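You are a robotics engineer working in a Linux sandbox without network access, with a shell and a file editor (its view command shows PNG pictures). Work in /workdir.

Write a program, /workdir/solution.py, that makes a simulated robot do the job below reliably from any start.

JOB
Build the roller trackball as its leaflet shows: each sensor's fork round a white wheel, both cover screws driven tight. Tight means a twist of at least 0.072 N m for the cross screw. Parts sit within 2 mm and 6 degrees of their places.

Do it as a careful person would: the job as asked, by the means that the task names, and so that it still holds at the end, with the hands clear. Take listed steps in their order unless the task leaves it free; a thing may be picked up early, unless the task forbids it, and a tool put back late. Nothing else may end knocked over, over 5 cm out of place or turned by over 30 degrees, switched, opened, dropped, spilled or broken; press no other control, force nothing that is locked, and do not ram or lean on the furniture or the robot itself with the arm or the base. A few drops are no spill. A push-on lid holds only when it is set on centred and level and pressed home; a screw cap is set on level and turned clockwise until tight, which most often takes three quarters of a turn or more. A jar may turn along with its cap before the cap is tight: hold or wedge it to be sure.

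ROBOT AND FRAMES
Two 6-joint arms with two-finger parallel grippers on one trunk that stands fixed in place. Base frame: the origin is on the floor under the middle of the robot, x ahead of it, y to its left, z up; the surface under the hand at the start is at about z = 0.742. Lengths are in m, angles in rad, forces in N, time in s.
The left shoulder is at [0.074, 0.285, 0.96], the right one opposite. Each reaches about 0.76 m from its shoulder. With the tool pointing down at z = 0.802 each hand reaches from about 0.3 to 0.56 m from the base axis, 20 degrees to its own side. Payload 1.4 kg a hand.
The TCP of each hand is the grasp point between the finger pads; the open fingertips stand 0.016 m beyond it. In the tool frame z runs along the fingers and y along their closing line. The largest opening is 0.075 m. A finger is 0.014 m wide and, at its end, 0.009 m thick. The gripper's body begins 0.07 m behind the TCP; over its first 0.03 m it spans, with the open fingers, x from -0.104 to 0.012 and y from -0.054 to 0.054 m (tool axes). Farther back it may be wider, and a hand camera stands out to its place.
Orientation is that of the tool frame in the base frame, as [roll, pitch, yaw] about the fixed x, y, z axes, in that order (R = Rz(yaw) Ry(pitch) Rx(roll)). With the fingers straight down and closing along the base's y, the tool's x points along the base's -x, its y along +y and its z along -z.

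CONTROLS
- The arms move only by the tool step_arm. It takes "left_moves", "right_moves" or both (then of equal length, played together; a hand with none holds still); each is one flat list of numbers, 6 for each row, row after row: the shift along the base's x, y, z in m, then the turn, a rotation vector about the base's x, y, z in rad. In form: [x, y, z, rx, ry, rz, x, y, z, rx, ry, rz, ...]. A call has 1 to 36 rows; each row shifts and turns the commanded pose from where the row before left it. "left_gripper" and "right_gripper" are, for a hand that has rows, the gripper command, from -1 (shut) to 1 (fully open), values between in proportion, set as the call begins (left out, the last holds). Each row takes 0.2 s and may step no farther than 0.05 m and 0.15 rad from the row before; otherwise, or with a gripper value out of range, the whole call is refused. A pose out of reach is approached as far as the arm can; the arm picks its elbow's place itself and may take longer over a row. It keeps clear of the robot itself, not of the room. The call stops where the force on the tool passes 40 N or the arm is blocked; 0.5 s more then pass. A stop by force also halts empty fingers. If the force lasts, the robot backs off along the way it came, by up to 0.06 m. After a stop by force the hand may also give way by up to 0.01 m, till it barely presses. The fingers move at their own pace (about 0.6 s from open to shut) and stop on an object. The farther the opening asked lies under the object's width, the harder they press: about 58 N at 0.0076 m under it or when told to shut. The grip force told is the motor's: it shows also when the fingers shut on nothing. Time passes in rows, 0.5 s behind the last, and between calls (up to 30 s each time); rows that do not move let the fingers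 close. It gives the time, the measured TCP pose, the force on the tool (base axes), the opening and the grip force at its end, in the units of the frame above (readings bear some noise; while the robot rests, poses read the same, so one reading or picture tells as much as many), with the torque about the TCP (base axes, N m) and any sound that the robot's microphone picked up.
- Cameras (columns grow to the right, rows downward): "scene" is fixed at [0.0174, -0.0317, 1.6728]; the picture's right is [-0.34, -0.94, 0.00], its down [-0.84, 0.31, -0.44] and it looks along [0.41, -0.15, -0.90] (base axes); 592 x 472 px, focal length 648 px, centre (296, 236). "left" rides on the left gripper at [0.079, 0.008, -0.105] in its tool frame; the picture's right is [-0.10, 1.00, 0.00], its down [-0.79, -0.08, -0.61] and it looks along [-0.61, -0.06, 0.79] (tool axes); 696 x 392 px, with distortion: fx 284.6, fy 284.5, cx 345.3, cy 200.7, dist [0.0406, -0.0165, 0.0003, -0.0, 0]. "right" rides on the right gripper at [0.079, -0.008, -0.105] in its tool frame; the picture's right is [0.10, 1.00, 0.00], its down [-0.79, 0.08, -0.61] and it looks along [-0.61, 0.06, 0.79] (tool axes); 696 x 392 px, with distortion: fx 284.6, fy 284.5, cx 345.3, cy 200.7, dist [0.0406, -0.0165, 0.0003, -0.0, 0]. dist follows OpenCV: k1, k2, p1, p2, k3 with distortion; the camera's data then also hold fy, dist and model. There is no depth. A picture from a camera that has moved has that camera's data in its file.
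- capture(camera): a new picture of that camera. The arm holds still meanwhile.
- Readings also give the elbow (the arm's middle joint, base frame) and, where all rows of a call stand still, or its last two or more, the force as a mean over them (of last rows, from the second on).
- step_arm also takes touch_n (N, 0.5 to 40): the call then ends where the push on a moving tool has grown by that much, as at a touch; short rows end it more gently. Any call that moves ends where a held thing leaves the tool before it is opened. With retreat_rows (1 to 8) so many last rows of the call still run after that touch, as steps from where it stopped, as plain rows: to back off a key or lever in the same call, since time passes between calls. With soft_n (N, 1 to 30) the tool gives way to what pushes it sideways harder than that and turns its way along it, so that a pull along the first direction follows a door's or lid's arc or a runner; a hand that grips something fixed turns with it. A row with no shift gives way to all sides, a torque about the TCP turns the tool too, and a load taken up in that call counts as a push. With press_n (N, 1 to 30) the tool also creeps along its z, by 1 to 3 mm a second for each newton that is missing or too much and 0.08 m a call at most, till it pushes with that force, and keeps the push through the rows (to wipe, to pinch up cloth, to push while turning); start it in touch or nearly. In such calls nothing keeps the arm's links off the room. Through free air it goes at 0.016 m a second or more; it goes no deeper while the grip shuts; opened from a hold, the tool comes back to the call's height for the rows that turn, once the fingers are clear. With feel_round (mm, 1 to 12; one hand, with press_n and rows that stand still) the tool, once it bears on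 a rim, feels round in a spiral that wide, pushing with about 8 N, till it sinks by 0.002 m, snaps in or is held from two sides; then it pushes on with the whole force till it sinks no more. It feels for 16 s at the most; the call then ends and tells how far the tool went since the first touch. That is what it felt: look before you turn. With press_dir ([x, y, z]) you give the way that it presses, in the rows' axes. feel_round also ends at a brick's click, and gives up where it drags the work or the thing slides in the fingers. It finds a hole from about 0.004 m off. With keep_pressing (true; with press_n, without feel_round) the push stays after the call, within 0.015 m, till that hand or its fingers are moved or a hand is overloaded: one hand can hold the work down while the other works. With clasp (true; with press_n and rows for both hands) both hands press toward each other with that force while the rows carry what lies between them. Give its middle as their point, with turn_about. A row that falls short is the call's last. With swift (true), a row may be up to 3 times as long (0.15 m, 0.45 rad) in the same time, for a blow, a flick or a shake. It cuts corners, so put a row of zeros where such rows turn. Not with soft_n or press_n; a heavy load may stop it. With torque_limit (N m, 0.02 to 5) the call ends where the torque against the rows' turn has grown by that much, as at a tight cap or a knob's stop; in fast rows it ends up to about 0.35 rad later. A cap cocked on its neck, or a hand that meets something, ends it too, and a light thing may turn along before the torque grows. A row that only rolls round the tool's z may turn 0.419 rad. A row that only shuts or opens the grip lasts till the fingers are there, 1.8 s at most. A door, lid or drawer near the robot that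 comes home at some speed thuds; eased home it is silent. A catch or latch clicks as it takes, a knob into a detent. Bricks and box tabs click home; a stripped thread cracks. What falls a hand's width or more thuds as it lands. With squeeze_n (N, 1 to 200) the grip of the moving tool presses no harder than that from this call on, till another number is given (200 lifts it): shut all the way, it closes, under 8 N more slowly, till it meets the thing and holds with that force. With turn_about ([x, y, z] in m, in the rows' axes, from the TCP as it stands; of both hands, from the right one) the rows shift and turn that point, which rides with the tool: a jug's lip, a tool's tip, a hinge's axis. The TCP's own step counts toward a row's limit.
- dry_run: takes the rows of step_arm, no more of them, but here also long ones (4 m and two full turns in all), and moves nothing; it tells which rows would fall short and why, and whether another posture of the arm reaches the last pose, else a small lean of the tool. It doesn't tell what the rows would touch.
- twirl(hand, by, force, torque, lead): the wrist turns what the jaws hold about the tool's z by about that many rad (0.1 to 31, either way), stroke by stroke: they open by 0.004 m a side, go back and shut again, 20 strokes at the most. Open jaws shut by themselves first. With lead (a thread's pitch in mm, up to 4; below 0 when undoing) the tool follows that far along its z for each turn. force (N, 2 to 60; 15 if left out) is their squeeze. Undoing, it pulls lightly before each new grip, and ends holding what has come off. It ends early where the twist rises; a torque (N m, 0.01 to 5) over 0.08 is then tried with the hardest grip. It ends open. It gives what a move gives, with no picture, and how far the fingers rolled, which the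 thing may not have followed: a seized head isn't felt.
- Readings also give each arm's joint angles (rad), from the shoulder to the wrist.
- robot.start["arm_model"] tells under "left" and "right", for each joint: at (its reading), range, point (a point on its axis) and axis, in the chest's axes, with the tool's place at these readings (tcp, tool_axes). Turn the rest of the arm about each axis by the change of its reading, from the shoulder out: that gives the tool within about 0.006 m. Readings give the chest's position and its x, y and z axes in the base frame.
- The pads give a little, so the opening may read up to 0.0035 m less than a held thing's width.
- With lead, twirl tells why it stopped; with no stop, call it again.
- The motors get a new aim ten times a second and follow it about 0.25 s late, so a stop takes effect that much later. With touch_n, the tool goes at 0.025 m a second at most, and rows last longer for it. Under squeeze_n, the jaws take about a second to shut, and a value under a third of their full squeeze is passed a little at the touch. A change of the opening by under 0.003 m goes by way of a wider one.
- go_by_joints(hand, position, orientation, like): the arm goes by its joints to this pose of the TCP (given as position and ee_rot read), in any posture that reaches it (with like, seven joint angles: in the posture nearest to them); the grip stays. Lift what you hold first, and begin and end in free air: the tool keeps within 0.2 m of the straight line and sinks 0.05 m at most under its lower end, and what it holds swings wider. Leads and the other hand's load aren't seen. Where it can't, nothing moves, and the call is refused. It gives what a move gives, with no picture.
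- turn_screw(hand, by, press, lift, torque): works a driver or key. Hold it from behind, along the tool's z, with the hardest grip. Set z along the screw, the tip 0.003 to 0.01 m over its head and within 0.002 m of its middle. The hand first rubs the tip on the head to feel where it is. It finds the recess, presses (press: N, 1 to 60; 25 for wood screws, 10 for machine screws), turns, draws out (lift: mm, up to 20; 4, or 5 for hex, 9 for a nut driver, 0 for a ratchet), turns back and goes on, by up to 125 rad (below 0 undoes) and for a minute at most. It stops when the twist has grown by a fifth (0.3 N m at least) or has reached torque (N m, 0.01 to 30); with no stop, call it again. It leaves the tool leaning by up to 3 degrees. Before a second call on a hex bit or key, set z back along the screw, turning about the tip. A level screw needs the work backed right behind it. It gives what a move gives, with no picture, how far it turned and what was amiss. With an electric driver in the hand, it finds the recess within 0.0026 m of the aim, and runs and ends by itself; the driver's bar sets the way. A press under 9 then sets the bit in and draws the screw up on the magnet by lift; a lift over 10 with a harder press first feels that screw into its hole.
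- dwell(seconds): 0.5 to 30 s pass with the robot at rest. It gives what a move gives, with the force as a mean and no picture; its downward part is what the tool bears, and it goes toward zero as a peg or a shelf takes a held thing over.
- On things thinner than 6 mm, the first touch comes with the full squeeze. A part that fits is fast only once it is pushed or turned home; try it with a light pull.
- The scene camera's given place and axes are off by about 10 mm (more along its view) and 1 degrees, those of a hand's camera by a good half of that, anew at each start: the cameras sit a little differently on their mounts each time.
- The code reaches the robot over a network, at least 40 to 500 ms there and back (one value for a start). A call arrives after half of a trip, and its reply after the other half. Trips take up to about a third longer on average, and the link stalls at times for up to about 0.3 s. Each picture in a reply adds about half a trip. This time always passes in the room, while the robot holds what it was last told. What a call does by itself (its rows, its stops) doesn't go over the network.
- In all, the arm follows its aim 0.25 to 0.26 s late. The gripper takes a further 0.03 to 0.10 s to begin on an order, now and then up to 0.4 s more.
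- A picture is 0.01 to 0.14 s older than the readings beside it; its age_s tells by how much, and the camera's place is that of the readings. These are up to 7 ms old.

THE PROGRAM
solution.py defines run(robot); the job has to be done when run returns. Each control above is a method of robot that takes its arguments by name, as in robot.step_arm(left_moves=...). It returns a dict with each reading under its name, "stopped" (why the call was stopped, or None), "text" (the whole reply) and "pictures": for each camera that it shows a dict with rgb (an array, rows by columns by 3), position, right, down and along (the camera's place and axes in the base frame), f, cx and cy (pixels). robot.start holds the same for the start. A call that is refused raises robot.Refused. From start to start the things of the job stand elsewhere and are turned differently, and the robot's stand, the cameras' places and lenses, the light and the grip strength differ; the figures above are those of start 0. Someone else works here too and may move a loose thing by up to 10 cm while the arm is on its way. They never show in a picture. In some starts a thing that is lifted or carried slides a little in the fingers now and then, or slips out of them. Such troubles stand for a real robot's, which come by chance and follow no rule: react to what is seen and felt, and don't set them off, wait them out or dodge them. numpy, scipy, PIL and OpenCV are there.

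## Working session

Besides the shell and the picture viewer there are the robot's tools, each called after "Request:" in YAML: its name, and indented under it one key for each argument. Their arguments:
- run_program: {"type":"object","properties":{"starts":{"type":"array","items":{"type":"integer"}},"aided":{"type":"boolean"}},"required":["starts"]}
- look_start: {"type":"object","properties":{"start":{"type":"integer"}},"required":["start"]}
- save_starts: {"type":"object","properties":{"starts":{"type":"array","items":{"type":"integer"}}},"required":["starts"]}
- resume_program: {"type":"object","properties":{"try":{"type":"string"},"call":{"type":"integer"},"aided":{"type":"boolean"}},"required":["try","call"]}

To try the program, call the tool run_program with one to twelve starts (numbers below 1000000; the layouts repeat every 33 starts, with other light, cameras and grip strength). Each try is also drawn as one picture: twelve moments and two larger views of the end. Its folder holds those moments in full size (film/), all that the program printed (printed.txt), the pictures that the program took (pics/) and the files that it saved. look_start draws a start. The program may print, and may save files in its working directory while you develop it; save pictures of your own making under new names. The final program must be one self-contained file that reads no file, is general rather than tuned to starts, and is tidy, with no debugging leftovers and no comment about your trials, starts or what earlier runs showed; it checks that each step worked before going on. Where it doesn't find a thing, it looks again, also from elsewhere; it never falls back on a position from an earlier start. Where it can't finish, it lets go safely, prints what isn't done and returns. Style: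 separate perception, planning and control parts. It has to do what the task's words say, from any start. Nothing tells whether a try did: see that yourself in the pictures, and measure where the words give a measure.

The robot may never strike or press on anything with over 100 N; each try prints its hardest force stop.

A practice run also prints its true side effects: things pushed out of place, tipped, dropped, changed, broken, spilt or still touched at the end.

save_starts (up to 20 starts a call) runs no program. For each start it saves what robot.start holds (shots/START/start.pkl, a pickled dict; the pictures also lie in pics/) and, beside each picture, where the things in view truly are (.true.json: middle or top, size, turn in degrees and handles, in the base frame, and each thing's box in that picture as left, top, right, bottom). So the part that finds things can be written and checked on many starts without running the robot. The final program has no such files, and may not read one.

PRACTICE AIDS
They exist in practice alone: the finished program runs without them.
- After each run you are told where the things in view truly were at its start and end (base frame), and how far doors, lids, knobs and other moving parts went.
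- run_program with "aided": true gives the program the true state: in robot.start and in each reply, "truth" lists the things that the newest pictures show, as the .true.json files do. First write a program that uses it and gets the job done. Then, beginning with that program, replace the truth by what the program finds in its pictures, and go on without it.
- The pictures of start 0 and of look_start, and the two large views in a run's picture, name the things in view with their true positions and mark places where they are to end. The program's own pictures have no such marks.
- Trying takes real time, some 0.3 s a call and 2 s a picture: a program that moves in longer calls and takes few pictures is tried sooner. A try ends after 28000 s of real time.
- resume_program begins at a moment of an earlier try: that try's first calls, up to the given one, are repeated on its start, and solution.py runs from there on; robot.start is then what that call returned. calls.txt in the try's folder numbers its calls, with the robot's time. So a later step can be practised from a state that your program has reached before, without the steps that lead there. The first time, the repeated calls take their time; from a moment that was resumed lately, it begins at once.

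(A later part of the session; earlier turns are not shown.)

```bash
cd /workdir; cat src/h_plan.py
```

```text
# ======================================================================================
# Planning
# ======================================================================================

class Trouble(Exception):
    """A step cannot go on as planned."""


def tool_down(x, y, z, yaw=0.0, pitch=0.0):
    """A tool's pose with the fingers down; a pitch (degrees) swings them away from the camera's side."""
    return flat(x, y, yaw * DEG, z) @ turn(y=np.pi - pitch * DEG)


def lattice(xs, ys, zs, spacing):
    """Points on the faces of a box, no farther apart than a spacing (all in mm), the face at its greatest z first."""
    axes = [np.linspace(high, low, int(abs(high - low) / spacing) + 2) for low, high in (zs, ys, xs)]
    points = np.array(list(itertools.product(*axes)))[:, ::-1]
    return points[((points == points.min(0)) | (points == points.max(0))).any(1)] * MM


@functools.lru_cache(maxsize=None)
def finger_skin(opening):
    """Points on the solid of the fingers, which is stepped and stouter than they look, at an opening in mm."""
    steps = [((-7, 6.5), 9.4, (8, 16), 3.5), ((-35, 6), 9.4, (4, 8), 3.5), ((-35, 6), 9.4, (-12, -4), 8),
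             ((-55, 6), 18.2, (-20, -12.5), 7), ((-92, 6), 24.4, (-56, -33), 13)]
    return np.vstack([lattice(xs, (way * opening / 2, way * (opening / 2 + thickness)), zs, spacing)
                      for xs, thickness, zs, spacing in steps for way in (1, -1)])


@functools.lru_cache(maxsize=None)
def body_skin(name):
    """Points on a hand's body, its wrist and its camera, in the tool's frame."""
    camera = lattice((54, 104), np.array([-25, 25]) + (8 if name == "left" else -8), (-130, -80), 26)
    return np.vstack([lattice((-104, 12), (-54, 54), (-100, -62), 25), lattice((-100, 45), (-60, 60), (-135, -100), 40),
                      lattice((-84, -4), (-40, 40), (-200, -135), 42), camera])


def hand_skin(name, opening):
    return np.vstack([finger_skin(opening), body_skin(name)])


class Grip:
    """A way to hold a thing: the tool's pose in its frame, and its width between the pads."""

    def __init__(self, frame, width, opening, cost=0.0):
        self.frame, self.width, self.opening, self.cost = frame, width, opening, cost


def pinch(point, depth, yaw, pitch, tilt=0.0):
    """The tool's pose that pinches a point (mm), with the fingertips reaching a depth below it."""
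    along = 15 - (depth - 5 * abs(np.sin(pitch * DEG))) / np.cos(pitch * DEG)
    return spot(*point, yaw) @ turn(x=tilt * DEG) @ turn(y=np.pi - pitch * DEG) @ spot(1, 0, -along)


@functools.lru_cache(maxsize=None)
def grips_of(shape):
    """The grips from above on each kind of part."""
    pitches, round_about = (-10, 0, 10, 20, 30, 40), range(0, 360, 15)
    if shape in (ENCODER, IDLER):
        grips = [(pinch((0, 0, 0), 4.5, yaw, pitch, tilt), 11.6, 7, abs(tilt) / 40)
                 for yaw in (0, 180) for pitch in pitches for tilt in (-24, -12, 0, 12, 24)]
    elif shape is SENSOR:
        grips = [(pinch((0, 0, 27.9 - reach / 2), reach / 2, yaw, pitch), 16 if yaw % 180 else 9.6, 7, (11 - reach) / 5)
                 for yaw in range(0, 360, 90) for pitch in pitches for reach in (7.5, 11)]
    elif shape is BALL:
        grips = [(pinch((0, 0, 0), 8, yaw, pitch), 50.4, 12, 0) for yaw in round_about for pitch in pitches]
    elif shape is COVER:
        grips = [(pinch((0, 0, 28.2), 3.0, yaw, pitch), 57.8, 10, 1 - np.cos(4 * yaw * DEG))
                 for yaw in round_about for pitch in pitches[:-1]]
    elif shape is SCREW:
        grips = [(pinch((0, 0, -2), 4, yaw, pitch), 9, 8, 0) for yaw in round_about for pitch in pitches]
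    elif shape is DRIVER:
        grips = [(pinch((-18, 0, 0), 7, 0, pitch), 26.5, 16, 0) for pitch in (-22, -15, -8, 0)]
    else:
        grips = [(pinch((*hole, 34.5), 5.5, yaw, pitch), 14, 10, 2 - 2 * abs(np.cos((yaw - 45) * DEG)))
                 for hole in SCREW_HOLES for yaw in round_about for pitch in pitches[:-1]]
    return [Grip(frame, width * MM, (width + margin) * MM, cost) for frame, width, margin, cost in grips
            if shape.gap(apply(frame, finger_skin(round(width + 2))), 2 * MM).min() > 0.6 * MM]


# Held aslant like this, the screwdriver points at the wrist, which then stays in place while it turns the screwdriver.
DRIVING_GRIP = Grip(spot(-50, 0, 0) @ turn(y=np.pi / 2) @ turn(z=np.pi / 2) @ turn(y=-14.2 * DEG) @ spot(2, 0, 0), 30 * MM, 52 * MM)


def symmetries_of(shape):
    """The turns of a part that make no difference to how it sits."""
    spins = [turn(x=tilt * DEG) for tilt in (-24, -12, 0, 12, 24)]
    if shape in (ENCODER, IDLER):
        return spins + [turn(z=np.pi) @ spin for spin in spins if shape is IDLER]
    return [turn(z=yaw * DEG) for yaw in range(0, 360, {BALL: 15, SCREW: 15, COVER: 180}.get(shape, 360))]


class Planner:
    """Judges poses by reach and clearance, and chooses grips and ways."""

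    ROOM = 14 * MM
    HOVER = 35 * MM
    SCREW_REACH = 0.385

    def __init__(self, world, survey):
        self.world, self.survey = world, survey

    def clearance(self, points, skipped=()):
        """For each set of points, the least distance from the table and from the things on it."""
        cloud = points.reshape(-1, 3)
        heights = self.survey.heights[CHART.cells(cloud)]
        gaps = np.minimum((cloud[:, 2] - TABLE - heights) * np.where(heights > 0.04, 0.35, 1), self.ROOM)
        low = np.flatnonzero(cloud[:, 2] < TABLE + 0.09)
        for thing in self.world.things.values():
            if not isinstance(thing.root(), Hand) and thing not in skipped and thing.carrier not in skipped:
                gaps[low] = np.minimum(gaps[low], thing.shape.gap(apply(inverse(thing.where()), cloud[low]), self.ROOM))
        return gaps.reshape(points.shape[:-1]).min(-1)

    def reach_cost(self, hand, joints):
        """Grows toward the joints' limits and toward the robot's own stand; infinite beyond them."""
        read = hand.read_of(joints)
        leeway, costs = hand.chain.leeway(read), np.full(joints.shape[:-1], np.inf)
        within = leeway > 0.06
        points = apply(hand.chain.tool_at(read[within]), np.vstack([finger_skin(75)[::40], body_skin(hand.name)[::2]]))
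        stand = np.maximum(points[..., 0] - 0.17, points[..., 2] - 0.862).min(-1)
        costs[within] = (np.maximum(0.3 - leeway[within], 0) / 0.15) ** 2 \
            + np.where(stand > 0.008, (np.maximum(0.025 - stand, 0) / 0.012) ** 2, np.inf)
        return costs

    def ease(self, hand, tools, lift=HOVER):
        """The cost of reaching each of some tool poses from a height above it."""
        joints = hand.chain.solve(tools)
        costs = self.reach_cost(hand, joints)
        within = np.isfinite(costs)
        costs[within] = np.maximum(costs[within], self.reach_cost(hand, hand.chain.solve(shift(z=lift) @ tools[within])))
        return costs + (1 + tools[..., 2, 2]) * 8 + 0.15 * joints[..., 5] ** 2

    def room_cost(self, hand, tool, grip, thing):
        """The cost of the narrow places round a hand that takes or leaves a thing."""
        cloud = np.vstack([finger_skin(round(grip.width / MM)), hand_skin(hand.name, round(grip.opening / MM))])
        room = self.clearance(apply(tool, cloud), (thing,))
        return (max(6 * MM - room, 0) / (2 * MM)) ** 2 if room > 0.5 * MM else np.inf

    def takings(self, thing, hands=HANDS):
        """The (cost, hand, grip) by which a thing can be taken, or the grip that holds it now."""
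        if isinstance(thing.carrier, Hand):
            return [(0.0, thing.carrier, Grip(inverse(thing.frame), thing.grip.width, thing.grip.opening))]
        grips = grips_of(thing.shape)
        tools = thing.where() @ np.array([grip.frame for grip in grips])
        found = [(cost + grip.cost + self.room_cost(hand, tool, grip, thing), hand, grip)
                 for hand in (self.world.hands[name] for name in hands)
                 for cost, tool, grip in zip(self.ease(hand, tools), tools, grips) if cost < 12]
        return [taking for taking in found if np.isfinite(taking[0])]

    def transfer(self, thing, seats, extra=0.0, lift=HOVER, hands=HANDS):
        """The best (cost, hand, grip, seat's index) for bringing a thing to one of some seats."""
        seats = np.array(seats)
        options = [(cost, hand, grip, index) for taking, hand, grip in self.takings(thing, hands)
                   for index, cost in enumerate(taking + extra + self.ease(hand, seats @ grip.frame, lift)) if cost < np.inf]
        best = (np.inf, None, None, None)
        for cost, hand, grip, index in sorted(options, key=lambda option: option[0])[:400]:
            if cost < best[0] - 0.3:
                cost += self.room_cost(hand, seats[index] @ grip.frame, grip, thing)
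                best = min(best, (cost, hand, grip, index), key=lambda option: option[0])
        return best

    def free_poses(self, thing, places, yaws, margin):
        """The level poses, of some places and yaws, at which a thing has bare table under and round it."""
        free = self.survey.bare & (self.survey.heights == 0)
        for other in self.world.things.values():
            if other.carrier is None and other is not thing:
                free &= ~footprint(other)
        low, high = thing.shape.corners.min(0) - margin, thing.shape.corners.max(0) + margin
        base = np.array([(x, y, 0) for x in np.linspace(low[0], high[0], 17) for y in np.linspace(low[1], high[1], 17)])
        poses = np.array([flat(*place, yaw) for place in places for yaw in yaws])
        return poses[free[CHART.cells(apply(poses, base))].all(1)]

    def relay(self, thing, seat):
        """Where to stand a part down so that it can be taken anew by a grip that suits its seat."""
        places = itertools.product(np.arange(0.26, 0.47, 0.025), np.arange(-0.36, 0.15, 0.025))
        poses = self.free_poses(thing, places, np.arange(0, 360, 30) * DEG, 20 * MM)
        onward = np.full(len(poses), np.inf)
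        for hand, grip in itertools.product(self.world.hands.values(), grips_of(thing.shape)):
            cost = grip.cost + self.ease(hand, (seat @ grip.frame)[None])[0]
            if cost < 6 and len(poses):
                cost += self.room_cost(hand, seat @ grip.frame, grip, thing)
                onward = np.minimum(onward, cost + self.ease(hand, poses @ grip.frame))
        if not np.isfinite(onward).any():
            raise Trouble(f"no place to regrip the {thing.name}")
        return poses, onward + np.linalg.norm(poses[:, :2, 3] - thing.where()[:2, 3], axis=1) * 2

    def fitting_costs(self, thing, seat, moves):
        """The cost of bringing a part to its seat, for each of some ways in which the housing may be moved."""
        costs = np.full(len(moves), np.inf)
        takings = sorted(self.takings(thing), key=lambda taking: taking[0])
        for name in HANDS:
            hand, options = self.world.hands[name], []
            for cost, _, grip in [taking for taking in takings if taking[1] is hand][:16]:
                for symmetry in symmetries_of(thing.shape):
                    tool = seat @ symmetry @ grip.frame
                    options.append((cost + self.room_cost(hand, tool, grip, thing), tool))
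            for cost, tool in sorted(options, key=lambda option: option[0])[:30]:
                open_to_gain = cost < costs
                costs[open_to_gain] = np.minimum(costs[open_to_gain], cost + self.ease(hand, moves[open_to_gain] @ tool))
        return costs

    def stations(self, housing, groups):
        """Poses for the housing, its own first, and what the job costs at each; groups are (parts, seats)."""
        here = housing.where()
        places = [here[:2, 3], *itertools.product(np.arange(0.27, 0.42, 0.02), np.arange(-0.26, 0.0, 0.02))]
        poses = self.free_poses(housing, places, yaw_of(here) + np.arange(0, 360, 15) * DEG, 5 * MM)
        poses = np.array([here] + [here @ turn(z=k * np.pi / 2) for k in (1, 2, 3)] + list(poses[::1 + len(poses) // 400]))
        costs = (np.maximum(self.screw_reach(poses) - self.SCREW_REACH, 0) / 0.018) ** 2
        for parts, seats in groups:
            table = [[np.minimum(self.fitting_costs(part, here @ seat, poses @ inverse(here)), 8 if part.shape is SENSOR else 50)
                      for seat in seats] for part in parts]
            costs += np.min([sum(row[index] for row, index in zip(table, order))
                             for order in itertools.permutations(range(len(seats)), len(parts))], 0)
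        return poses, costs

    def screw_reach(self, poses):
        """How far the farther screw is from the right arm's base, for poses of the housing."""
        holes = apply(poses, np.c_[SCREW_HOLES, (0, 0)] * MM)
        return np.linalg.norm((holes - self.world.hands["right"].chain.base)[..., :2], axis=-1).max(-1)

    def vantage(self, place):
        """The hand, and its pose, for a close look at a place."""
        sights = [(x, z, yaw, pitch) for x in (0, 35, 70) for z in (60, 95, 130) for yaw in range(0, 360, 30)
                  for pitch in (-10, 10, 30)]
        tools = np.array([tool_down(*place, yaw, pitch) @ spot(-x, 0, -z) for x, z, yaw, pitch in sights])
        options = [(cost + z / 25 + x / 70 + 0.5 * (hand.name == "left"), hand, tool) for hand in self.world.hands.values()
                   for cost, tool, (x, z, _, _) in zip(self.ease(hand, tools, 0), tools, sights) if cost < np.inf]
        for _, hand, tool in sorted(options, key=lambda option: option[0]):
            if self.clearance(apply(tool, hand_skin(hand.name, 75))) > 0.9 * self.ROOM:
                return hand, tool
        raise Trouble("a place is out of sight")

    def lifted(self, hand, joints, height):
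        """Joint angles that raise the tool, drawing it in toward the shoulder where the reach needs it."""
        tool = hand.chain.tool_at(joints)
        inward = unit((hand.chain.base - tool[:3, 3]) * [1, 1, 0])
        ways = [(1, 0), (1, 0.4), (1, 0.8), (1, 1.4), (0.5, 0.7), (0.5, 1.4), (0.2, 0.6), (0, 0)]
        tries = hand.chain.solve(np.array([pose(height * (up * UP + share * inward)) @ tool for up, share in ways]))
        return tries[(np.minimum(self.reach_cost(hand, tries), 50) + [0, 0.5, 1, 1.5, 4, 5, 8, 12]
                      + 100 * (hand.chain.leeway(hand.read_of(tries)) < 0)).argmin()]

    def driving(self, hand, tip, place):
        """The tool's pose, at the start of half a turn, that has a held driver's tip at a place and the wrist over it."""
        outward, axis = place - hand.chain.base, unit(tip - hand.chain.wrist)
        upright = tool_down(*place, np.arctan2(outward[1], outward[0]) / DEG + 90)
        return upright @ turn(*np.cross(axis, UP) / np.sinc(np.arccos(axis[2]) / np.pi)) @ pose(-tip)

    def way(self, hand, goal):
        """Joint angles to pass through, from where a hand is to a goal, clear of everything."""
        if hand.chain.leeway(hand.read_of(goal)) < -0.02:
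            raise Trouble(f"the {hand.name} hand cannot reach that far")
        start, opening = hand.joints(), round(hand.opening / MM)
        cloud = [hand_skin(hand.name, opening)[::2]]
        cloud += [apply(thing.frame, thing.shape.points[::1 + len(thing.shape.points) // 150])
                  for thing in self.world.things.values() if thing.carrier is hand]
        home = hand.chain.solve(pose(hand.chain.base) @ turn(z=(start[0] + goal[0]) / 2) @ tool_down(0.29, 0, 0.93))
        home[5] = (start[5] + goal[5]) / 2
        best, least = None, np.inf
        for height, detour in itertools.chain(itertools.product((0, 0.03, 0.06, 0.1), [[]]), [(0.04, [home])]):
            stations = [start, self.lifted(hand, start, height), *detour, self.lifted(hand, goal, height), goal] \
                if height else [start, goal]
            path = np.vstack([np.linspace(a, b, 3 + int(np.abs(b - a).max() / 0.06)) for a, b in zip(stations, stations[1:])])
            room = self.clearance(apply(hand.chain.tool_at(path), np.vstack(cloud)))
            allowed = min(room[0], room[-1], self.ROOM)
            cost = 20 * height + len(detour) + np.maximum(allowed - room, 0).max() / (2 * MM) \
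                + 100 * np.isinf(self.reach_cost(hand, path[2:-1])).any() + 100 * (room.min() < min(allowed, 2 * MM) - MM)
            if cost < least:
                best, least = stations[1:], cost
            if least <= 20 * (height + 0.03):
                break
        if least > 100:
            raise Trouble(f"no clear way for the {hand.name} hand")
        return best
```

```bash
cd /workdir; cat src/i_arm.py; cat dev/harness.py dev/trailer.py dev/build.sh
```

```text
# ======================================================================================
# Control
# ======================================================================================

def eased(count):
    """Shares of a way, from just after its start to its end, that begin and end gently."""
    return (1 - np.cos(np.pi * np.arange(1, count + 1) / count)) / 2


class Arm:
    """Moves one soft arm: it leads each joint by its friction, and learns that friction as it goes."""

    STIFFNESS = np.array([80, 80, 80, 10, 10, 10])
    BANDS = np.array([9, 26.5, 16, 13.5, 15, 12.3]) * 1e-3
    CENTRES = np.array([0, -4, -2.5, -2, 0, 0]) * 1e-3
    SCATTER = np.array([2.0, 3.0, 3.5, 3.0, 2.0, 2.0]) * 1e-3
    WEIGHTS = {HOUSING: 6.9, COVER: 1.5, DRIVER: 1.0}

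    def __init__(self, robot, world, name):
        self.robot, self.world, self.name = robot, world, name
        self.hand, self.chain = world.hands[name], world.hands[name].chain
        self.command = self.chain.tool_at(self.hand.read)
        self.adrift = False
        self.friction = np.c_[self.CENTRES, self.BANDS]
        self.friction_spread = np.array([np.diag([3e-3, 0.2 * band]) ** 2 for band in self.BANDS])

    def call(self, control, **arguments):
        """Runs one of the robot's controls and takes in its readings."""
        try:
            reply = getattr(self.robot, control)(**arguments)
        except self.robot.Refused as refusal:
            raise Trouble(str(refusal)) from None
        for hand in self.world.hands.values():
            hand.note(reply)
        return reply

    def held(self):
        return next((thing for thing in self.world.things.values() if thing.carrier is self.hand), None)

    def let_drift(self):
        """Notes that the robot has moved the commanded pose by itself."""
        self.command, self.adrift = self.chain.tool_at(self.hand.read), True

    def send(self, commands, **options):
        """Commands a row of joint readings, as steps of the tool; the robot takes these to four decimals."""
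        rows = []
        for goal in self.chain.tool_at(np.clip(commands, *self.chain.limits.T)):
            gap = gap_between(self.command, goal)
            for left in range(int(max(np.linalg.norm(gap[:3]) / 0.049, np.linalg.norm(gap[3:]) / 0.147)) + 1, 0, -1):
                rows.append((gap_between(self.command, goal) / left).round(4))
                self.command = moved_by(self.command, rows[-1])
        for first in range(0, len(rows), 36):
            reply = self.call("step_arm", **{self.name + "_moves": np.concatenate(rows[first:first + 36]).tolist()}, **options)
            reason = reply["stopped"] or next((key for key in reply if "out of reach" in key), None)
            if reason:
                self.let_drift()
                raise Trouble(reason)

    def lead(self, path):
        """For a path of true joint angles: the commands, and at its end the readings, ways of moving and slack command."""
        at, reads = self.hand.read, self.hand.read_of(np.array(path))
        ways, commands = np.zeros(6), []
        for read, load, (centre, band) in zip(reads, self.bearing(reads), self.friction.T + self.loaded(reads)):
            moving = np.abs(read - at) > 4e-4
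            ways, at = np.where(moving, np.sign(read - at), ways), np.where(moving, read, at)
            commands.append(at + centre + load + ways * band)
        return commands, at, ways, at + centre

    def pressing(self, force, joints, point=np.zeros(3)):
        """The lead that makes a point of the tool press down with a force, at one set of joint angles or many."""
        tools, points, axes = self.chain.forward(joints)
        return -force * np.cross(axes, apply(tools, point[None]) - points)[..., 2] / self.STIFFNESS

    def follow(self, path, push=0.0, opening=None):
        """Takes the joints along a path of true angles, pushes down at its end, and leaves them slack."""
        commands, at, ways, slack = self.lead(path)
        load = self.bearing(at)
        if push:
            commands += [commands[-1] + share * (self.pressing(push, at) - load) for share in (0.5, 1)]
        self.send(commands + [commands[-1]] * 2 + [slack if push else slack + load], **self.jaws(opening))
        if not push and not self.adrift:
            self.learn(ways, at - self.hand.read)

    def bearing(self, reads):
        """The lead that each joint needs to bear the weight of the held thing."""
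        thing = self.held()
        return self.pressing(-self.WEIGHTS.get(thing.shape, 0), reads, thing.frame[:3, 3]) if thing else np.zeros_like(reads)

    def loaded(self, reads):
        """How the arm's weight shifts and widens the friction of the shoulder and the elbow."""
        tools, points, axes = self.chain.forward(reads)
        masses = np.stack([points[:, 2], points[:, 3], tools[:, :3] @ [-0.03, 0, -0.1, 1]], 1)
        loads = np.zeros((len(reads), 1, 6))
        for joint, usual in ((1, 0.8), (2, 0.4)):
            loads[:, 0, joint] = np.abs(np.cross(axes[:, joint, None], masses - points[:, joint, None])[..., 2] @ [1, 0.8, 1]) - usual
        return loads * [[-6e-3], [26e-3]]

    def learn(self, ways, lags):
        for joint in np.flatnonzero(ways):
            slope = np.array([1, ways[joint]])
            spread = self.friction_spread[joint] + np.diag([1.0e-3, 0.5e-3]) ** 2
            gain = spread @ slope / (slope @ spread @ slope + self.SCATTER[joint] ** 2)
            self.friction[joint] += gain * np.clip(lags[joint], -8e-3, 8e-3)
            self.friction_spread[joint] = spread - np.outer(gain, slope @ spread)
        usual, leeway = np.c_[self.CENTRES, self.BANDS], np.c_[2 * self.SCATTER, 0.4 * self.BANDS]
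        self.friction = np.clip(self.friction, usual - leeway, usual + leeway)

    def jaws(self, opening):
        return {} if opening is None else {self.name + "_gripper": float(np.clip(opening / 0.0375 - 1, -1, 1))}

    def set_jaws(self, opening, **options):
        self.send([self.chain.solve(self.command)] * 2, **self.jaws(opening), **options)

    def grasp(self, grip):
        """Shuts the jaws; they open again unless they meet the width of the grip."""
        self.set_jaws(0, squeeze_n=200)
        if -4.5 * MM < self.hand.opening - grip.width < 2 * MM:
            return True
        self.set_jaws(grip.opening)
        return False

    def swing(self, stations, opening=None):
        """Moves by the joints through some stations."""
        stations = np.array([self.hand.joints(), *stations])
        places = self.chain.tool_at(stations)[:, :3, 3]
        rows = np.maximum(np.linalg.norm(np.diff(places, axis=0), axis=1) / 0.026,
                          np.abs(np.diff(stations, axis=0)).max(1) / 0.085) + 0.1
        marks = np.r_[0, np.cumsum(rows)]
        shares = eased(int(marks[-1]) + 3) * marks[-1]
        self.follow(np.array([np.interp(shares, marks, column) for column in stations.T]).T, opening=opening)

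    def line(self, goals, pace, start=None):
        """Joint angles along straight lines through some poses of the tool."""
        poses = [self.hand.where() if start is None else start]
        for goal in goals:
            gap = gap_between(poses[-1], goal)
            count = int(max(np.linalg.norm(gap[:3]) / pace, np.linalg.norm(gap[3:]) / (8 * pace))) + 2
            poses += [moved_by(poses[-1], gap * share) for share in eased(count)]
        path = self.chain.solve(np.array(poses[1:]))
        if self.chain.leeway(self.hand.read_of(path)).min() < -0.02:
            raise Trouble(f"the {self.name} hand cannot reach that far")
        return list(path)

    def slide(self, *goals, pace=6 * MM, push=0.0):
        self.follow(self.line(goals, pace), push)

    def rise(self, height, pace=6 * MM):
        self.slide(shift(z=height) @ self.hand.where(), pace=pace)

    def resync(self):
        """Makes the commanded pose known again; the hand has to be in free air."""
        tool = self.chain.tool_at(self.hand.read)
        self.call("go_by_joints", hand=self.name, position=tool[:3, 3].tolist(),
                  orientation=Rotation.from_matrix(tool[:3, :3]).as_euler("xyz").tolist())
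        self.command, self.adrift = tool, False
        self.set_jaws(None)

    def misfit(self, goal, point, size):
        """The weighted error at a point of the tool, and how each joint changes it."""
        tool, weights = self.hand.where(), np.array([1, 1, 1, 0.6 * size, 0.6 * size, size])
        slopes = adjoint(pose(-tool[:3, :3] @ point)) @ self.chain.jacobian(self.hand.joints())
        return weights * gap_between(tool @ pose(point), goal @ pose(point)), weights[:, None] * slopes

    def trim(self, goal, point, size, tolerance, landing=False):
        """Works off a small error with as few joints as will do; for a landing the shoulder is left to finish it."""
        for patience in np.linspace(1, 2.4, 12):
            error, slopes = self.misfit(goal, point, size)
            if landing:
                along = np.outer(unit(slopes[:, 1]), unit(slopes[:, 1]))
                error, slopes = error - along @ error, slopes - 0.75 * along @ slopes
            if np.linalg.norm(error) < tolerance * patience:
                return
            steps = [np.linalg.lstsq(slopes * used, error, rcond=1e-3)[0]
                     for used in itertools.product((0, 1), (0,) if landing else (0, 1), *[(0, 1)] * 4) if any(used)]
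            scatter = (0.6 * self.SCATTER * np.linalg.norm(slopes, axis=0)) ** 2
            step = min(steps, key=lambda step: np.sum((error - slopes @ step) ** 2) + scatter @ (np.abs(step) > 1e-9)
                       + (8 * MM) ** 2 * step @ step)
            self.follow([self.hand.joints() + step])

    def poised(self, goal, height):
        """The pose from which the shoulder alone brings the tool down by a height to a goal."""
        joints = self.chain.solve(goal)
        joints[1] += height / self.chain.jacobian(joints)[2, 1]
        return self.chain.tool_at(joints)

    def dip(self, goal, point):
        """Joint angles by which the shoulder alone takes a point of the tool to its height at a goal."""
        error, slopes = self.misfit(goal, point, 0)
        return [self.hand.joints() + np.eye(6)[1] * share * error[2] / slopes[2, 1] for share in (*eased(5), 1)]

    def land(self, goal, point, depth, push):
        """Lowers the tool by the shoulder alone to the height of a goal, then straight on by a depth."""
        path = self.dip(goal, point)
        rim = self.chain.tool_at(path[-1])
        self.follow(path + self.line([shift(z=-depth) @ rim], 1.5 * MM, rim), push)

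    def orbit(self, point, angles, pitch=0.0):
        """Joint angles that turn the tool about the line from its wrist to a point, and lower it as along a thread."""
        start, axis = self.hand.where() @ pose(point), unit(point - self.chain.wrist)
        return self.chain.solve(np.array([shift(z=-pitch * angle / (2 * np.pi)) @ start @ turn(*angle * axis) @ pose(-point)
                                          for angle in angles]))

    def half_turn(self, point, force, pitch):
        """The commands that press a point of the tool down (three rows), then take the tool half a turn round it."""
        path = self.orbit(point, np.r_[0, 0, np.linspace(0, np.pi, 25)], pitch) + [0, 1e-3, 0, 0, 0, 0]
        return self.lead(path)[0] + self.pressing(force, path, point) * np.r_[0.5, np.ones(len(path) - 1)][:, None]

    def view(self):
        return View(self.hand, Picture(self.robot.capture(camera=self.name)["pictures"][self.name], self.hand.gain))


"""Dev wrapper: logs replies and fits, checkpoints each step, resumes from a checkpoint."""
import sys,pickle,time,traceback,io,numpy as np,os
def dump(g,obj,f):
    shapes={id(v):k for k,v in g.items() if isinstance(v,g['Shape'])}
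    class P(pickle.Pickler):
        def persistent_id(s,o):
            if isinstance(o,g['Shape']) and id(o) in shapes: return 'g:'+shapes[id(o)]
            if isinstance(o,type) and g.get(o.__name__) is o and o.__module__==g['Shape'].__module__: return 'g:'+o.__name__
            if isinstance(o,Tap): return 'robot'
            if isinstance(o,g['View']): return 'none'
    P(f,protocol=4).dump(obj)
def load(g,f,robot=None):
    class U(pickle.Unpickler):
        def persistent_load(s,k): return robot if k=='robot' else None if k=='none' else g[k[2:]]
    return U(f).load()
class Tap:
    def __init__(s,robot,calls=0): s.robot=robot;s.start=robot.start;s.Refused=robot.Refused;s.calls=calls;s.log=[];s.pics=0;s.t=0
    def __getattr__(s,n):
        def f(**k):
            r=getattr(s.robot,n)(**k);s.calls+=1;s.t=r.get('time',s.t)
            if n=='capture': s.pics+=1
            s.log.append((s.calls,n,k,r))
            if n not in('capture','step_arm') or r.get('stopped'): say(f"#{s.calls} {n}: {r.get('stopped')} "+str({a:b for a,b in r.items() if not a.startswith(('left_','right_','chest')) and a not in('text','pictures','stopped','truth')})[:500])
            return r
        return f
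OUT=[]
def say(*a): OUT.append(' '.join(map(str,a)));open('trace.txt','a').write(OUT[-1]+'\n')
def watch(g,tap,fits):
    np.set_printoptions(precision=1,suppress=True,linewidth=200);MM=1e-3;DEG=np.pi/180
    def six(v): return '['+' '.join(f'{x:.1f}' for x in v/np.array([MM]*3+[DEG]*3))+']'
    g['six']=six;g['say']=say
    def pr(*a):
        say(f'!! #{tap.calls}',*a);print(f'#{tap.calls}',*a)
        if sys.exc_info()[0]: say(''.join(traceback.format_tb(sys.exc_info()[2])[1:]))
    g['print']=pr
    W=g['World'];A=g['Arm'];H=g['Handler']
    def wrap(C,n,after,before=None):
        o=getattr(C,n);o=getattr(o,'orig',o)
        def f(*a,**k):
            b=before(*a,**k) if before else None
            try: r=o(*a,**k)
            except Exception:
                if n=='check_held': after(None,b,*a,**k)
                raise
            after(r,b,*a,**k);return r
        f.orig=o;setattr(C,n,f)
    last={};recent=[]
    def m(r,b,s,view,thing,spread,start=None):
        recent.append(r);back=g['inverse'](view.camera());last.update(fit=r,guess=back@thing.where(),bodies=s.bodies(view,thing),up=back[:3,2],spread=spread)
    wrap(W,'match',m)
    def note(kind):
        def f(r,b,s,view,thing,*a,**k):
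            F=last['fit'];c=getattr(view,'call',0)
            say(f"  #{c} {kind} {thing.name} {'ok' if r else 'FAIL'} {F.share:.2f} n{F.count:.0f} {six(g['step_of'](g['inverse'](last['guess'])@F.frame))}")
            keep(view,thing,F.frame)
        return f
    def keep(view,thing,frame):
            fits.append(dict(call=getattr(view,'call',0),name=thing.name,shape=thing.shape,frame=frame,guess=last['guess'],spread=last['spread'],up=last['up'],bodies=[(x if x is not view.jaws and len(x.pieces)!=5 else ('jaws',float(np.abs(x.pieces[0][0][:,1]).min()*2+.1)),y) for x,y in last['bodies']],gain=view.hand.gain,hand=view.hand.name))
    wrap(W,'observe',note('obs'));wrap(W,'inspect',note('ins'))
    def held(r,b,s,view,thing,*a,**k):
        d=g['step_of'](b[1]@thing.frame@g['inverse'](b[0])@g['inverse'](b[1]));say(f"  #{view.call} held {thing.name} "+' | '.join(f'{x.share:.2f} n{x.count:.0f}' for x in (recent[-2:] if thing.shape is not g['SCREW'] else [max(recent[-21:],key=lambda f:f.count)]))+(f' -> {six(d)}' if np.abs(d).max()>1e-9 else ''));keep(view,thing,g['inverse'](view.camera())@thing.where())
    wrap(H,'check_held',held,lambda s,view,thing,*a,**k:(thing.frame,g['spot'](0,0,-11)))
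    wrap(A,'view',lambda r,b,s:setattr(r,'call',tap.calls))
    def fo(r,b,s,path,push=0.,opening=None):
        e=g['gap_between'](s.chain.tool_at(path[-1]),s.hand.where());say(f"  #{tap.calls} {s.name[0]} move{len(path)}{' push' if push else ''} err {six(e)} at {s.hand.where()[:3,3]/MM}")
    wrap(A,'follow',fo)
    wrap(A,'set_jaws',lambda r,b,s,o,**k:say(f"  #{tap.calls} jaws {o} -> {s.hand.opening/MM:.1f} {tap.log[-1][3].get(s.name+'_finger_force')}N"))
    def rel(s,arm,thing,carrier): 
        if carrier is not None: say(f"  release {thing.name} at {six(g['step_of'](g['inverse'](carrier.where())@thing.where()))}")
    wrap(H,'release',lambda *a,**k:0,rel)
    wrap(H,'take',lambda *a,**k:0,lambda s,hand,thing,grip,*a,**k:say(f"  take {thing.name} {hand.name} tool z {(thing.where()@grip.frame)[:3,2].round(2).tolist()} x {(thing.where()@grip.frame)[:3,0].round(2).tolist()}"))
    S=g['Screwing']
    def st(r,b,s):
        L=[x for x in tap.log if x[0]>b[0]];T=[t for t in L[-1][3].get('truth',[]) if 'screw' in t['name'] and 'driver' not in t['name']]
        say(f"  #{tap.calls} STROKE {r} aimed {b[1]/MM} "+' '.join(sent[b[2]:])+f" head {s.screw.frame[:3,3]/MM} open {s.arm.hand.opening/MM:.1f} "+str([(t['centre'][2],t['yaw']) for t in T]))
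        cur.clear()
    sent=[];cur=[]
    wrap(S,'stroke',st,lambda s:(cur.append(s),(tap.calls,s.offset(),len(sent)))[1])
    wrap(A,'send',lambda r,b,s,c,**k:sent.append(f"{(c[-1][5]-s.hand.read[5])*1e3:.0f}"+str(cur[0].offset()/MM).replace('  ',' ')) if cur else 0)
    wrap(g['Survey'],'identify',lambda r,b,s,view,shape,place,*a:say(f'  #{view.call} identify {place/MM} {r.share:.2f} n{r.count:.0f}'))
def run(g,robot,resume=None,stop=99,extra=None,skip=()):
    t0=time.time();fits=[];first=0;i=-1;name=''
    if resume:
        calls=int(os.path.basename(resume).split('_')[2][:-4]);first=int(os.path.basename(resume).split('_')[1])
        tap=Tap(robot,calls);job=load(g,open(resume,'rb'),tap);job.survey.views=[]
    else: tap=Tap(robot);job=g['Job'](tap)
    watch(g,tap,fits)
    try:
        for i,(name,step) in enumerate(job.steps()):
            if i<first or i in skip: continue
            with open(f'ck_{i}_{tap.calls}.pkl','wb') as f: dump(g,job,f)
            if i>=stop: break
            say(f'== {i} {name} (call {tap.calls}, t {tap.t:.0f}, real {time.time()-t0:.0f})')
            if not job.attempt(name,step): raise RuntimeError('gave up')
        else:
            with open(f'ck_{max(i+1,first)}_{tap.calls}.pkl','wb') as f: dump(g,job,f)
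        if extra: exec(open(extra).read(),dict(g,job=job,tap=tap))
        print(f'reached the end: {tap.calls} calls, {tap.pics} pictures, t {tap.t:.0f}, real {time.time()-t0:.0f}')
    except Exception as e:
        say(traceback.format_exc());print('FAILED in',i,name,repr(e)[:200],'call',tap.calls)
    finally:
        with open('end.pkl','wb') as f: dump(g,job,f)
        with open('fits.pkl','wb') as f: dump(g,fits,f)
        import cv2
        for c,n,k,r in tap.log:
            for p in r.get('pictures',{}).values(): p['rgb']=cv2.imencode('.png',p['rgb'])[1] if p['rgb'].ndim==3 else p['rgb']
        pickle.dump(([{k:v for k,v in tap.start.items()}],tap.log),open('log.pkl','wb'))


# ---- development only ----
import sys as _sys
_sys.path.insert(0, "/workdir/dev")
import harness as _harness
def run(robot):
    _harness.run(globals(), robot, **_DEV)
#!/bin/bash
# usage: dev/build.sh 'dict(resume=...,stop=...)'   (no argument: dev build from the start)
cd /workdir; cat src/[a-y]_*.py dev/trailer.py > solution.py; echo "_DEV = ${1:-dict()}" >> solution.py; python -m py_compile solution.py && python -m pyflakes solution.py 2>/dev/null | grep -v "import" | head
```

```bash
cd /workdir; for s in 0 1 8 3; do echo "=== $s"; grep -n "== 1" -A32 runs/036_start$s/trace.txt | cut -c1-200 | head -45; done; cat tmp/pics.py
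```

```text
=== 0
50:== 1 place the housing (call 27, t 78, real 133)
51-  take housing right tool z [-0.0, -0.0, -1.0] x [-0.58, -0.82, 0.0]
52-  #28 r move11 err [0.2 0.5 -0.4 -0.2 -0.1 0.0] at [ 287.1 -158.9  820.7]
53-  #29 obs driver ok 0.69 n198 [-0.7 -1.2 0.8 -0.1 0.0 0.2]
54-  #29 obs housing ok 0.70 n1046 [0.2 -1.0 0.3 -0.1 -0.1 -0.2]
55-  #30 r move9 err [2.9 0.4 2.4 0.1 -0.3 0.2] at [ 289.9 -158.   788.4]
56-  #31 obs driver ok 0.64 n157 [-0.8 -0.6 -0.1 -0.1 0.0 0.2]
57-  #31 obs housing ok 0.69 n943 [0.2 -0.2 0.2 -0.0 -0.1 -0.1]
58-  #32 r move1 err [-0.5 -1.0 0.1 -0.2 0.0 -0.0] at [ 286.7 -159.2  786.1]
59-  #33 r move1 err [1.0 0.6 -0.2 0.0 -0.3 -0.0] at [ 288.1 -157.6  785.7]
60-  #34 r move1 err [0.3 1.2 -0.2 0.1 -0.2 0.1] at [ 287.5 -157.   785.7]
61-  #35 r move1 err [0.4 0.6 -0.2 0.2 -0.0 -0.0] at [ 287.5 -157.5  785.7]
62-  #36 jaws 0 -> 13.8 58.2N
63-#37 step_arm: stopped in row 12 (right hand): the held thing left the tool; the commanded pose is now the measured one {'time': 114.9, "right joints allow a turn about the tool's z of": [2.443, -1.
64-!! #37 place the housing: stopped in row 12 (right hand): the held thing left the tool; the commanded pose is now the measured one
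65-  File "solution.py", line 1991, in place_housing
66-    self.take(hand, housing, grip, 0.05)
67-    ~~~~~~~~~^^^^^^^^^^^^^^^^^^^^^^^^^^^
68-  File "/workdir/dev/harness.py", line 41, in f
69-    try: r=o(*a,**k)
70-           ~^^^^^^^^
71-  File "solution.py", line 1726, in take
72-    arm.slide(shift(z=8 * MM) @ hand.where(), shift(z=lift) @ hand.where())
73-    ~~~~~~~~~^^^^^^^^^^^^^^^^^^^^^^^^^^^^^^^^^^^^^^^^^^^^^^^^^^^^^^^^^^^^^^
74-  File "solution.py", line 1534, in slide
75-    self.follow(self.line(goals, pace), push)
76-    ~~~~~~~~~~~^^^^^^^^^^^^^^^^^^^^^^^^^^^^^^
77-  File "/workdir/dev/harness.py", line 41, in f
78-    try: r=o(*a,**k)
79-           ~^^^^^^^^
80-  File "solution.py", line 1469, in follow
81-    self.send(commands + [commands[-1]] * 2 + [slack if push else slack + load], **self.jaws(opening))
82-    ~~~~~~~~~^^^^^^^^^^^^^^^^^^^^^^^^^^^^^^^^^^^^^^^^^^^^^^^^^^^^^^^^^^^^^^^^^^^^^^^^^^^^^^^^^^^^^^^^^
=== 1
42:== 1 place the housing (call 27, t 80, real 152)
43-  take housing right tool z [-0.04, -0.17, -0.98] x [-0.2, -0.96, 0.18]
44-  #28 r move14 err [-0.7 -0.4 -0.5 0.2 0.3 -0.5] at [ 285.9 -192.8  821.5]
45-  #29 obs housing ok 0.77 n987 [-1.4 2.5 0.5 0.2 0.4 -0.3]
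46-  #30 r move9 err [-0.8 1.1 -0.7 -0.1 0.1 -0.2] at [ 285.1 -190.8  786.2]
47-  #31 obs housing ok 0.65 n707 [-0.4 0.1 0.3 0.1 0.2 -0.0]
48-  #32 r move1 err [-0.1 0.5 0.1 0.1 -0.1 0.0] at [ 285.9 -191.1  787. ]
49-  #33 jaws 0 -> 13.9 60.4N
50-  #34 r move12 err [2.0 2.0 -0.2 0.5 -0.5 0.2] at [ 288.3 -189.4  836.8]
51-  #35 held housing 0.09 n91 | 0.10 n106
52-!! #35 place the housing: the housing does not sit in the hand as expected
53-  File "solution.py", line 1991, in place_housing
54-    self.take(hand, housing, grip, 0.05)
55-    ~~~~~~~~~^^^^^^^^^^^^^^^^^^^^^^^^^^^
56-  File "/workdir/dev/harness.py", line 41, in f
57-    try: r=o(*a,**k)
58-           ~^^^^^^^^
59-  File "solution.py", line 1728, in take
60-    self.check_held(arm.view(), thing, fresh=True)
61-    ~~~~~~~~~~~~~~~^^^^^^^^^^^^^^^^^^^^^^^^^^^^^^^
62-  File "/workdir/dev/harness.py", line 41, in f
63-    try: r=o(*a,**k)
64-           ~^^^^^^^^
65-  File "solution.py", line 1704, in check_held
66-    raise Trouble(f"the {thing.name} does not sit in the hand as expected")
67-
68-  take housing right tool z [-0.01, -0.18, -0.98] x [-0.21, -0.96, 0.17]
69-  #36 r move4 err [-3.2 -2.6 10.1 -0.5 0.7 -0.1] at [ 285.1 -191.9  881.9]
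70-  #37 ins housing FAIL 0.04 n43 [0.2 0.2 0.0 -0.0 0.1 0.1]
71-!! #37 place the housing: the housing is not where it was expected
72-  File "solution.py", line 1991, in place_housing
73-    self.take(hand, housing, grip, 0.05)
74-    ~~~~~~~~~^^^^^^^^^^^^^^^^^^^^^^^^^^^
=== 8
51:== 1 place the housing (call 27, t 87, real 157)
52-  take housing right tool z [-0.0, -0.0, -1.0] x [0.36, -0.93, 0.0]
53-  #28 r move19 err [-0.7 -0.8 -0.1 0.1 0.2 -0.3] at [ 331.5 -145.   821.1]
54-  #29 obs rest ok 0.84 n464 [-4.0 -1.3 -2.0 -0.3 0.3 0.1]
55-  #29 obs housing ok 0.75 n1041 [-0.1 0.2 0.8 0.2 0.1 -0.1]
56-  #30 r move9 err [0.0 -0.7 0.5 0.0 0.1 -0.1] at [ 331.8 -144.4  786.7]
57-  #31 obs housing ok 0.68 n857 [-0.5 0.0 -0.6 0.2 -0.0 -0.2]
58-  #32 r move1 err [0.6 -0.7 0.3 0.0 -0.0 0.0] at [ 332.4 -144.7  786.6]
59-  #33 r move1 err [-0.5 0.8 -0.3 0.2 0.1 -0.0] at [ 331.3 -143.2  786.2]
60-  #34 r move1 err [-0.8 1.2 -0.2 0.1 0.2 0.3] at [ 331.  -142.8  786.1]
61-  #35 r move1 err [0.1 -0.5 0.1 -0.1 -0.2 -0.2] at [ 331.9 -144.4  786.5]
62-  #36 jaws 0 -> 13.1 55.3N
63-  #37 r move12 err [0.9 -0.0 -1.1 -0.1 -0.1 0.1] at [ 332.7 -144.6  835.5]
64-  #38 held housing 0.11 n148 | 0.14 n186
65-!! #38 place the housing: the housing does not sit in the hand as expected
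66-  File "solution.py", line 1991, in place_housing
67-    self.take(hand, housing, grip, 0.05)
68-    ~~~~~~~~~^^^^^^^^^^^^^^^^^^^^^^^^^^^
69-  File "/workdir/dev/harness.py", line 41, in f
70-    try: r=o(*a,**k)
71-           ~^^^^^^^^
72-  File "solution.py", line 1728, in take
73-    self.check_held(arm.view(), thing, fresh=True)
74-    ~~~~~~~~~~~~~~~^^^^^^^^^^^^^^^^^^^^^^^^^^^^^^^
75-  File "/workdir/dev/harness.py", line 41, in f
76-    try: r=o(*a,**k)
77-           ~^^^^^^^^
78-  File "solution.py", line 1704, in check_held
79-    raise Trouble(f"the {thing.name} does not sit in the hand as expected")
80-
81-  take housing right tool z [-0.01, 0.01, -1.0] x [0.36, -0.93, -0.01]
82-  #39 r move4 err [15.5 8.9 15.5 2.4 -4.3 -0.0] at [ 348.2 -135.7  886. ]
83-  #40 obs rest ok 0.69 n162 [-1.9 1.0 0.4 0.0 0.2 0.1]
=== 3
47:== 1 place the housing (call 27, t 80, real 150)
48-  take housing right tool z [-0.15, -0.09, -0.98] x [-0.85, -0.49, 0.17]
49-  #28 r move8 err [3.4 3.0 -0.6 0.5 -0.2 -0.1] at [264.3 -73.5 821.5]
50-  #29 obs cover ok 0.77 n305 [3.2 0.8 0.4 0.1 -0.3 0.1]
51-  #29 obs driver ok 0.60 n189 [-0.3 -0.1 -0.5 -0.1 0.0 0.1]
52-  #29 obs housing ok 0.73 n1072 [-0.1 -0.1 0.3 -0.0 -0.1 -0.1]
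53-  #30 r move9 err [0.6 1.4 0.1 0.1 -0.3 -0.2] at [261.2 -74.8 787.2]
54-  #31 obs cover ok 0.81 n286 [0.3 0.8 0.0 0.1 0.0 -0.1]
55-  #31 obs driver ok 0.61 n134 [-0.3 -0.1 -0.4 -0.1 -0.1 0.1]
56-  #31 obs housing ok 0.67 n939 [0.0 0.0 0.4 -0.0 -0.1 -0.0]
57-  #32 r move1 err [-0.6 -0.4 -0.2 -0.1 0.2 -0.2] at [259.8 -76.6 786.9]
58-  #33 r move1 err [1.1 0.4 -0.5 0.1 -0.2 -0.2] at [261.4 -75.9 786.2]
59-  #34 r move1 err [0.3 -0.4 -0.2 0.0 -0.0 0.1] at [260.6 -76.7 786.5]
60-  #35 jaws 0 -> 13.6 53.9N
61-  #36 r move12 err [-1.9 -3.2 -9.3 -0.6 0.3 0.2] at [259.  -80.2 827.3]
62-  #37 held housing 0.27 n372 | 0.67 n916 -> [-0.4 0.1 0.5 0.3 -4.3 1.9]
63-  #38 r move13 err [-1.7 -0.1 3.4 0.2 0.2 -0.1] at [326.5 -18.6 840.1]
64-  #39 obs rest ok 0.71 n517 [-2.8 -0.8 0.3 -0.2 0.4 0.2]
65-  #39 held housing 0.65 n878 | 0.65 n885
66-  #40 r move10 err [0.3 1.2 4.3 0.1 0.2 -0.1] at [328.4 -17.3 795.1]
67-  #41 r move8 push err [-0.1 1.2 1.8 0.2 -0.0 0.1] at [328.1 -17.3 787.5]
68-  #42 jaws 0.024 -> 23.6 0.0N
69-  #43 r move9 err [0.7 0.4 -0.4 0.1 -0.1 0.0] at [329.1 -17.2 822.2]
70-  #44 obs rest ok 0.76 n470 [-0.4 -1.2 0.1 -0.2 0.1 -0.1]
71-  #44 obs housing ok 0.75 n1080 [-0.7 0.1 1.1 -0.3 -0.1 -0.5]
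72-== 2 fit the encoder rollers (call 44, t 128, real 230)
73-  take encoder roller 1 left tool z [0.34, 0.01, -0.94] x [-0.94, -0.03, -0.34]
74-  #45 r move21 err [19.5 30.5 -4.5 1.4 0.3 8.4] at [ 269.5 -419.5  975.5]
75-  #46 l move21 err [0.4 -0.9 -0.5 0.0 0.0 0.1] at [412.9 123.  804.6]
76-  #47 obs rest ok 0.76 n645 [-0.5 -2.0 0.6 -0.6 0.3 0.1]
77-  #47 ins encoder roller 1 ok 0.69 n208 [-0.2 0.5 0.4 -0.0 0.3 -0.0]
78-  #48 l move9 err [-0.1 1.6 1.2 -0.1 0.1 0.0] at [412.8 125.5 771.8]
79-  #49 obs rest ok 0.75 n560 [0.8 -1.0 0.7 -0.1 0.0 -0.1]
import sys,pickle,cv2,numpy as np
run=sys.argv[1];cs=[int(c) for c in sys.argv[2].split(',')];sc=float(sys.argv[3]) if len(sys.argv)>3 else 1
roi=[int(v) for v in sys.argv[4].split(',')] if len(sys.argv)>4 else None
S,L=pickle.load(open(f'/workdir/runs/{run}/log.pkl','rb'));ims=[]
for c,n,k,r in L:
    if c in cs and n=='capture':
        for p in r['pictures'].values():
            im=cv2.imdecode(p['rgb'],1)[...,::-1]
            if roi: im=im[roi[1]:roi[3],roi[0]:roi[2]]
            im=cv2.resize((255*(im/255.)**.75).astype(np.uint8),None,fx=sc,fy=sc,interpolation=cv2.INTER_CUBIC);cv2.putText(im,f'#{c}',(2,14),0,.5,(0,255,255),1);ims.append(im)
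h=max(i.shape[0] for i in ims);w=max(i.shape[1] for i in ims);cols=max(1,min(len(ims),1500//w));rows=-(-len(ims)//cols);M=np.zeros((rows*h,cols*w,3),np.uint8)
for k,i in enumerate(ims): M[k//cols*h:k//cols*h+i.shape[0],k%cols*w:k%cols*w+i.shape[1]]=i
cv2.imwrite('/workdir/tmp/v.png',M)
```

```bash
cd /workdir; python tmp/pics.py 036_start1 31,35,37 1; cp tmp/v.png tmp/v1.png; python tmp/pics.py 036_start8 31,38,40 1; cp tmp/v.png tmp/v2.png; python - <<'E'
import cv2,numpy as np
a=cv2.imread('tmp/v1.png');b=cv2.imread('tmp/v2.png');cv2.imwrite('tmp/v.png',np.vstack([a,b]))
E
```

```text
(no output)
```

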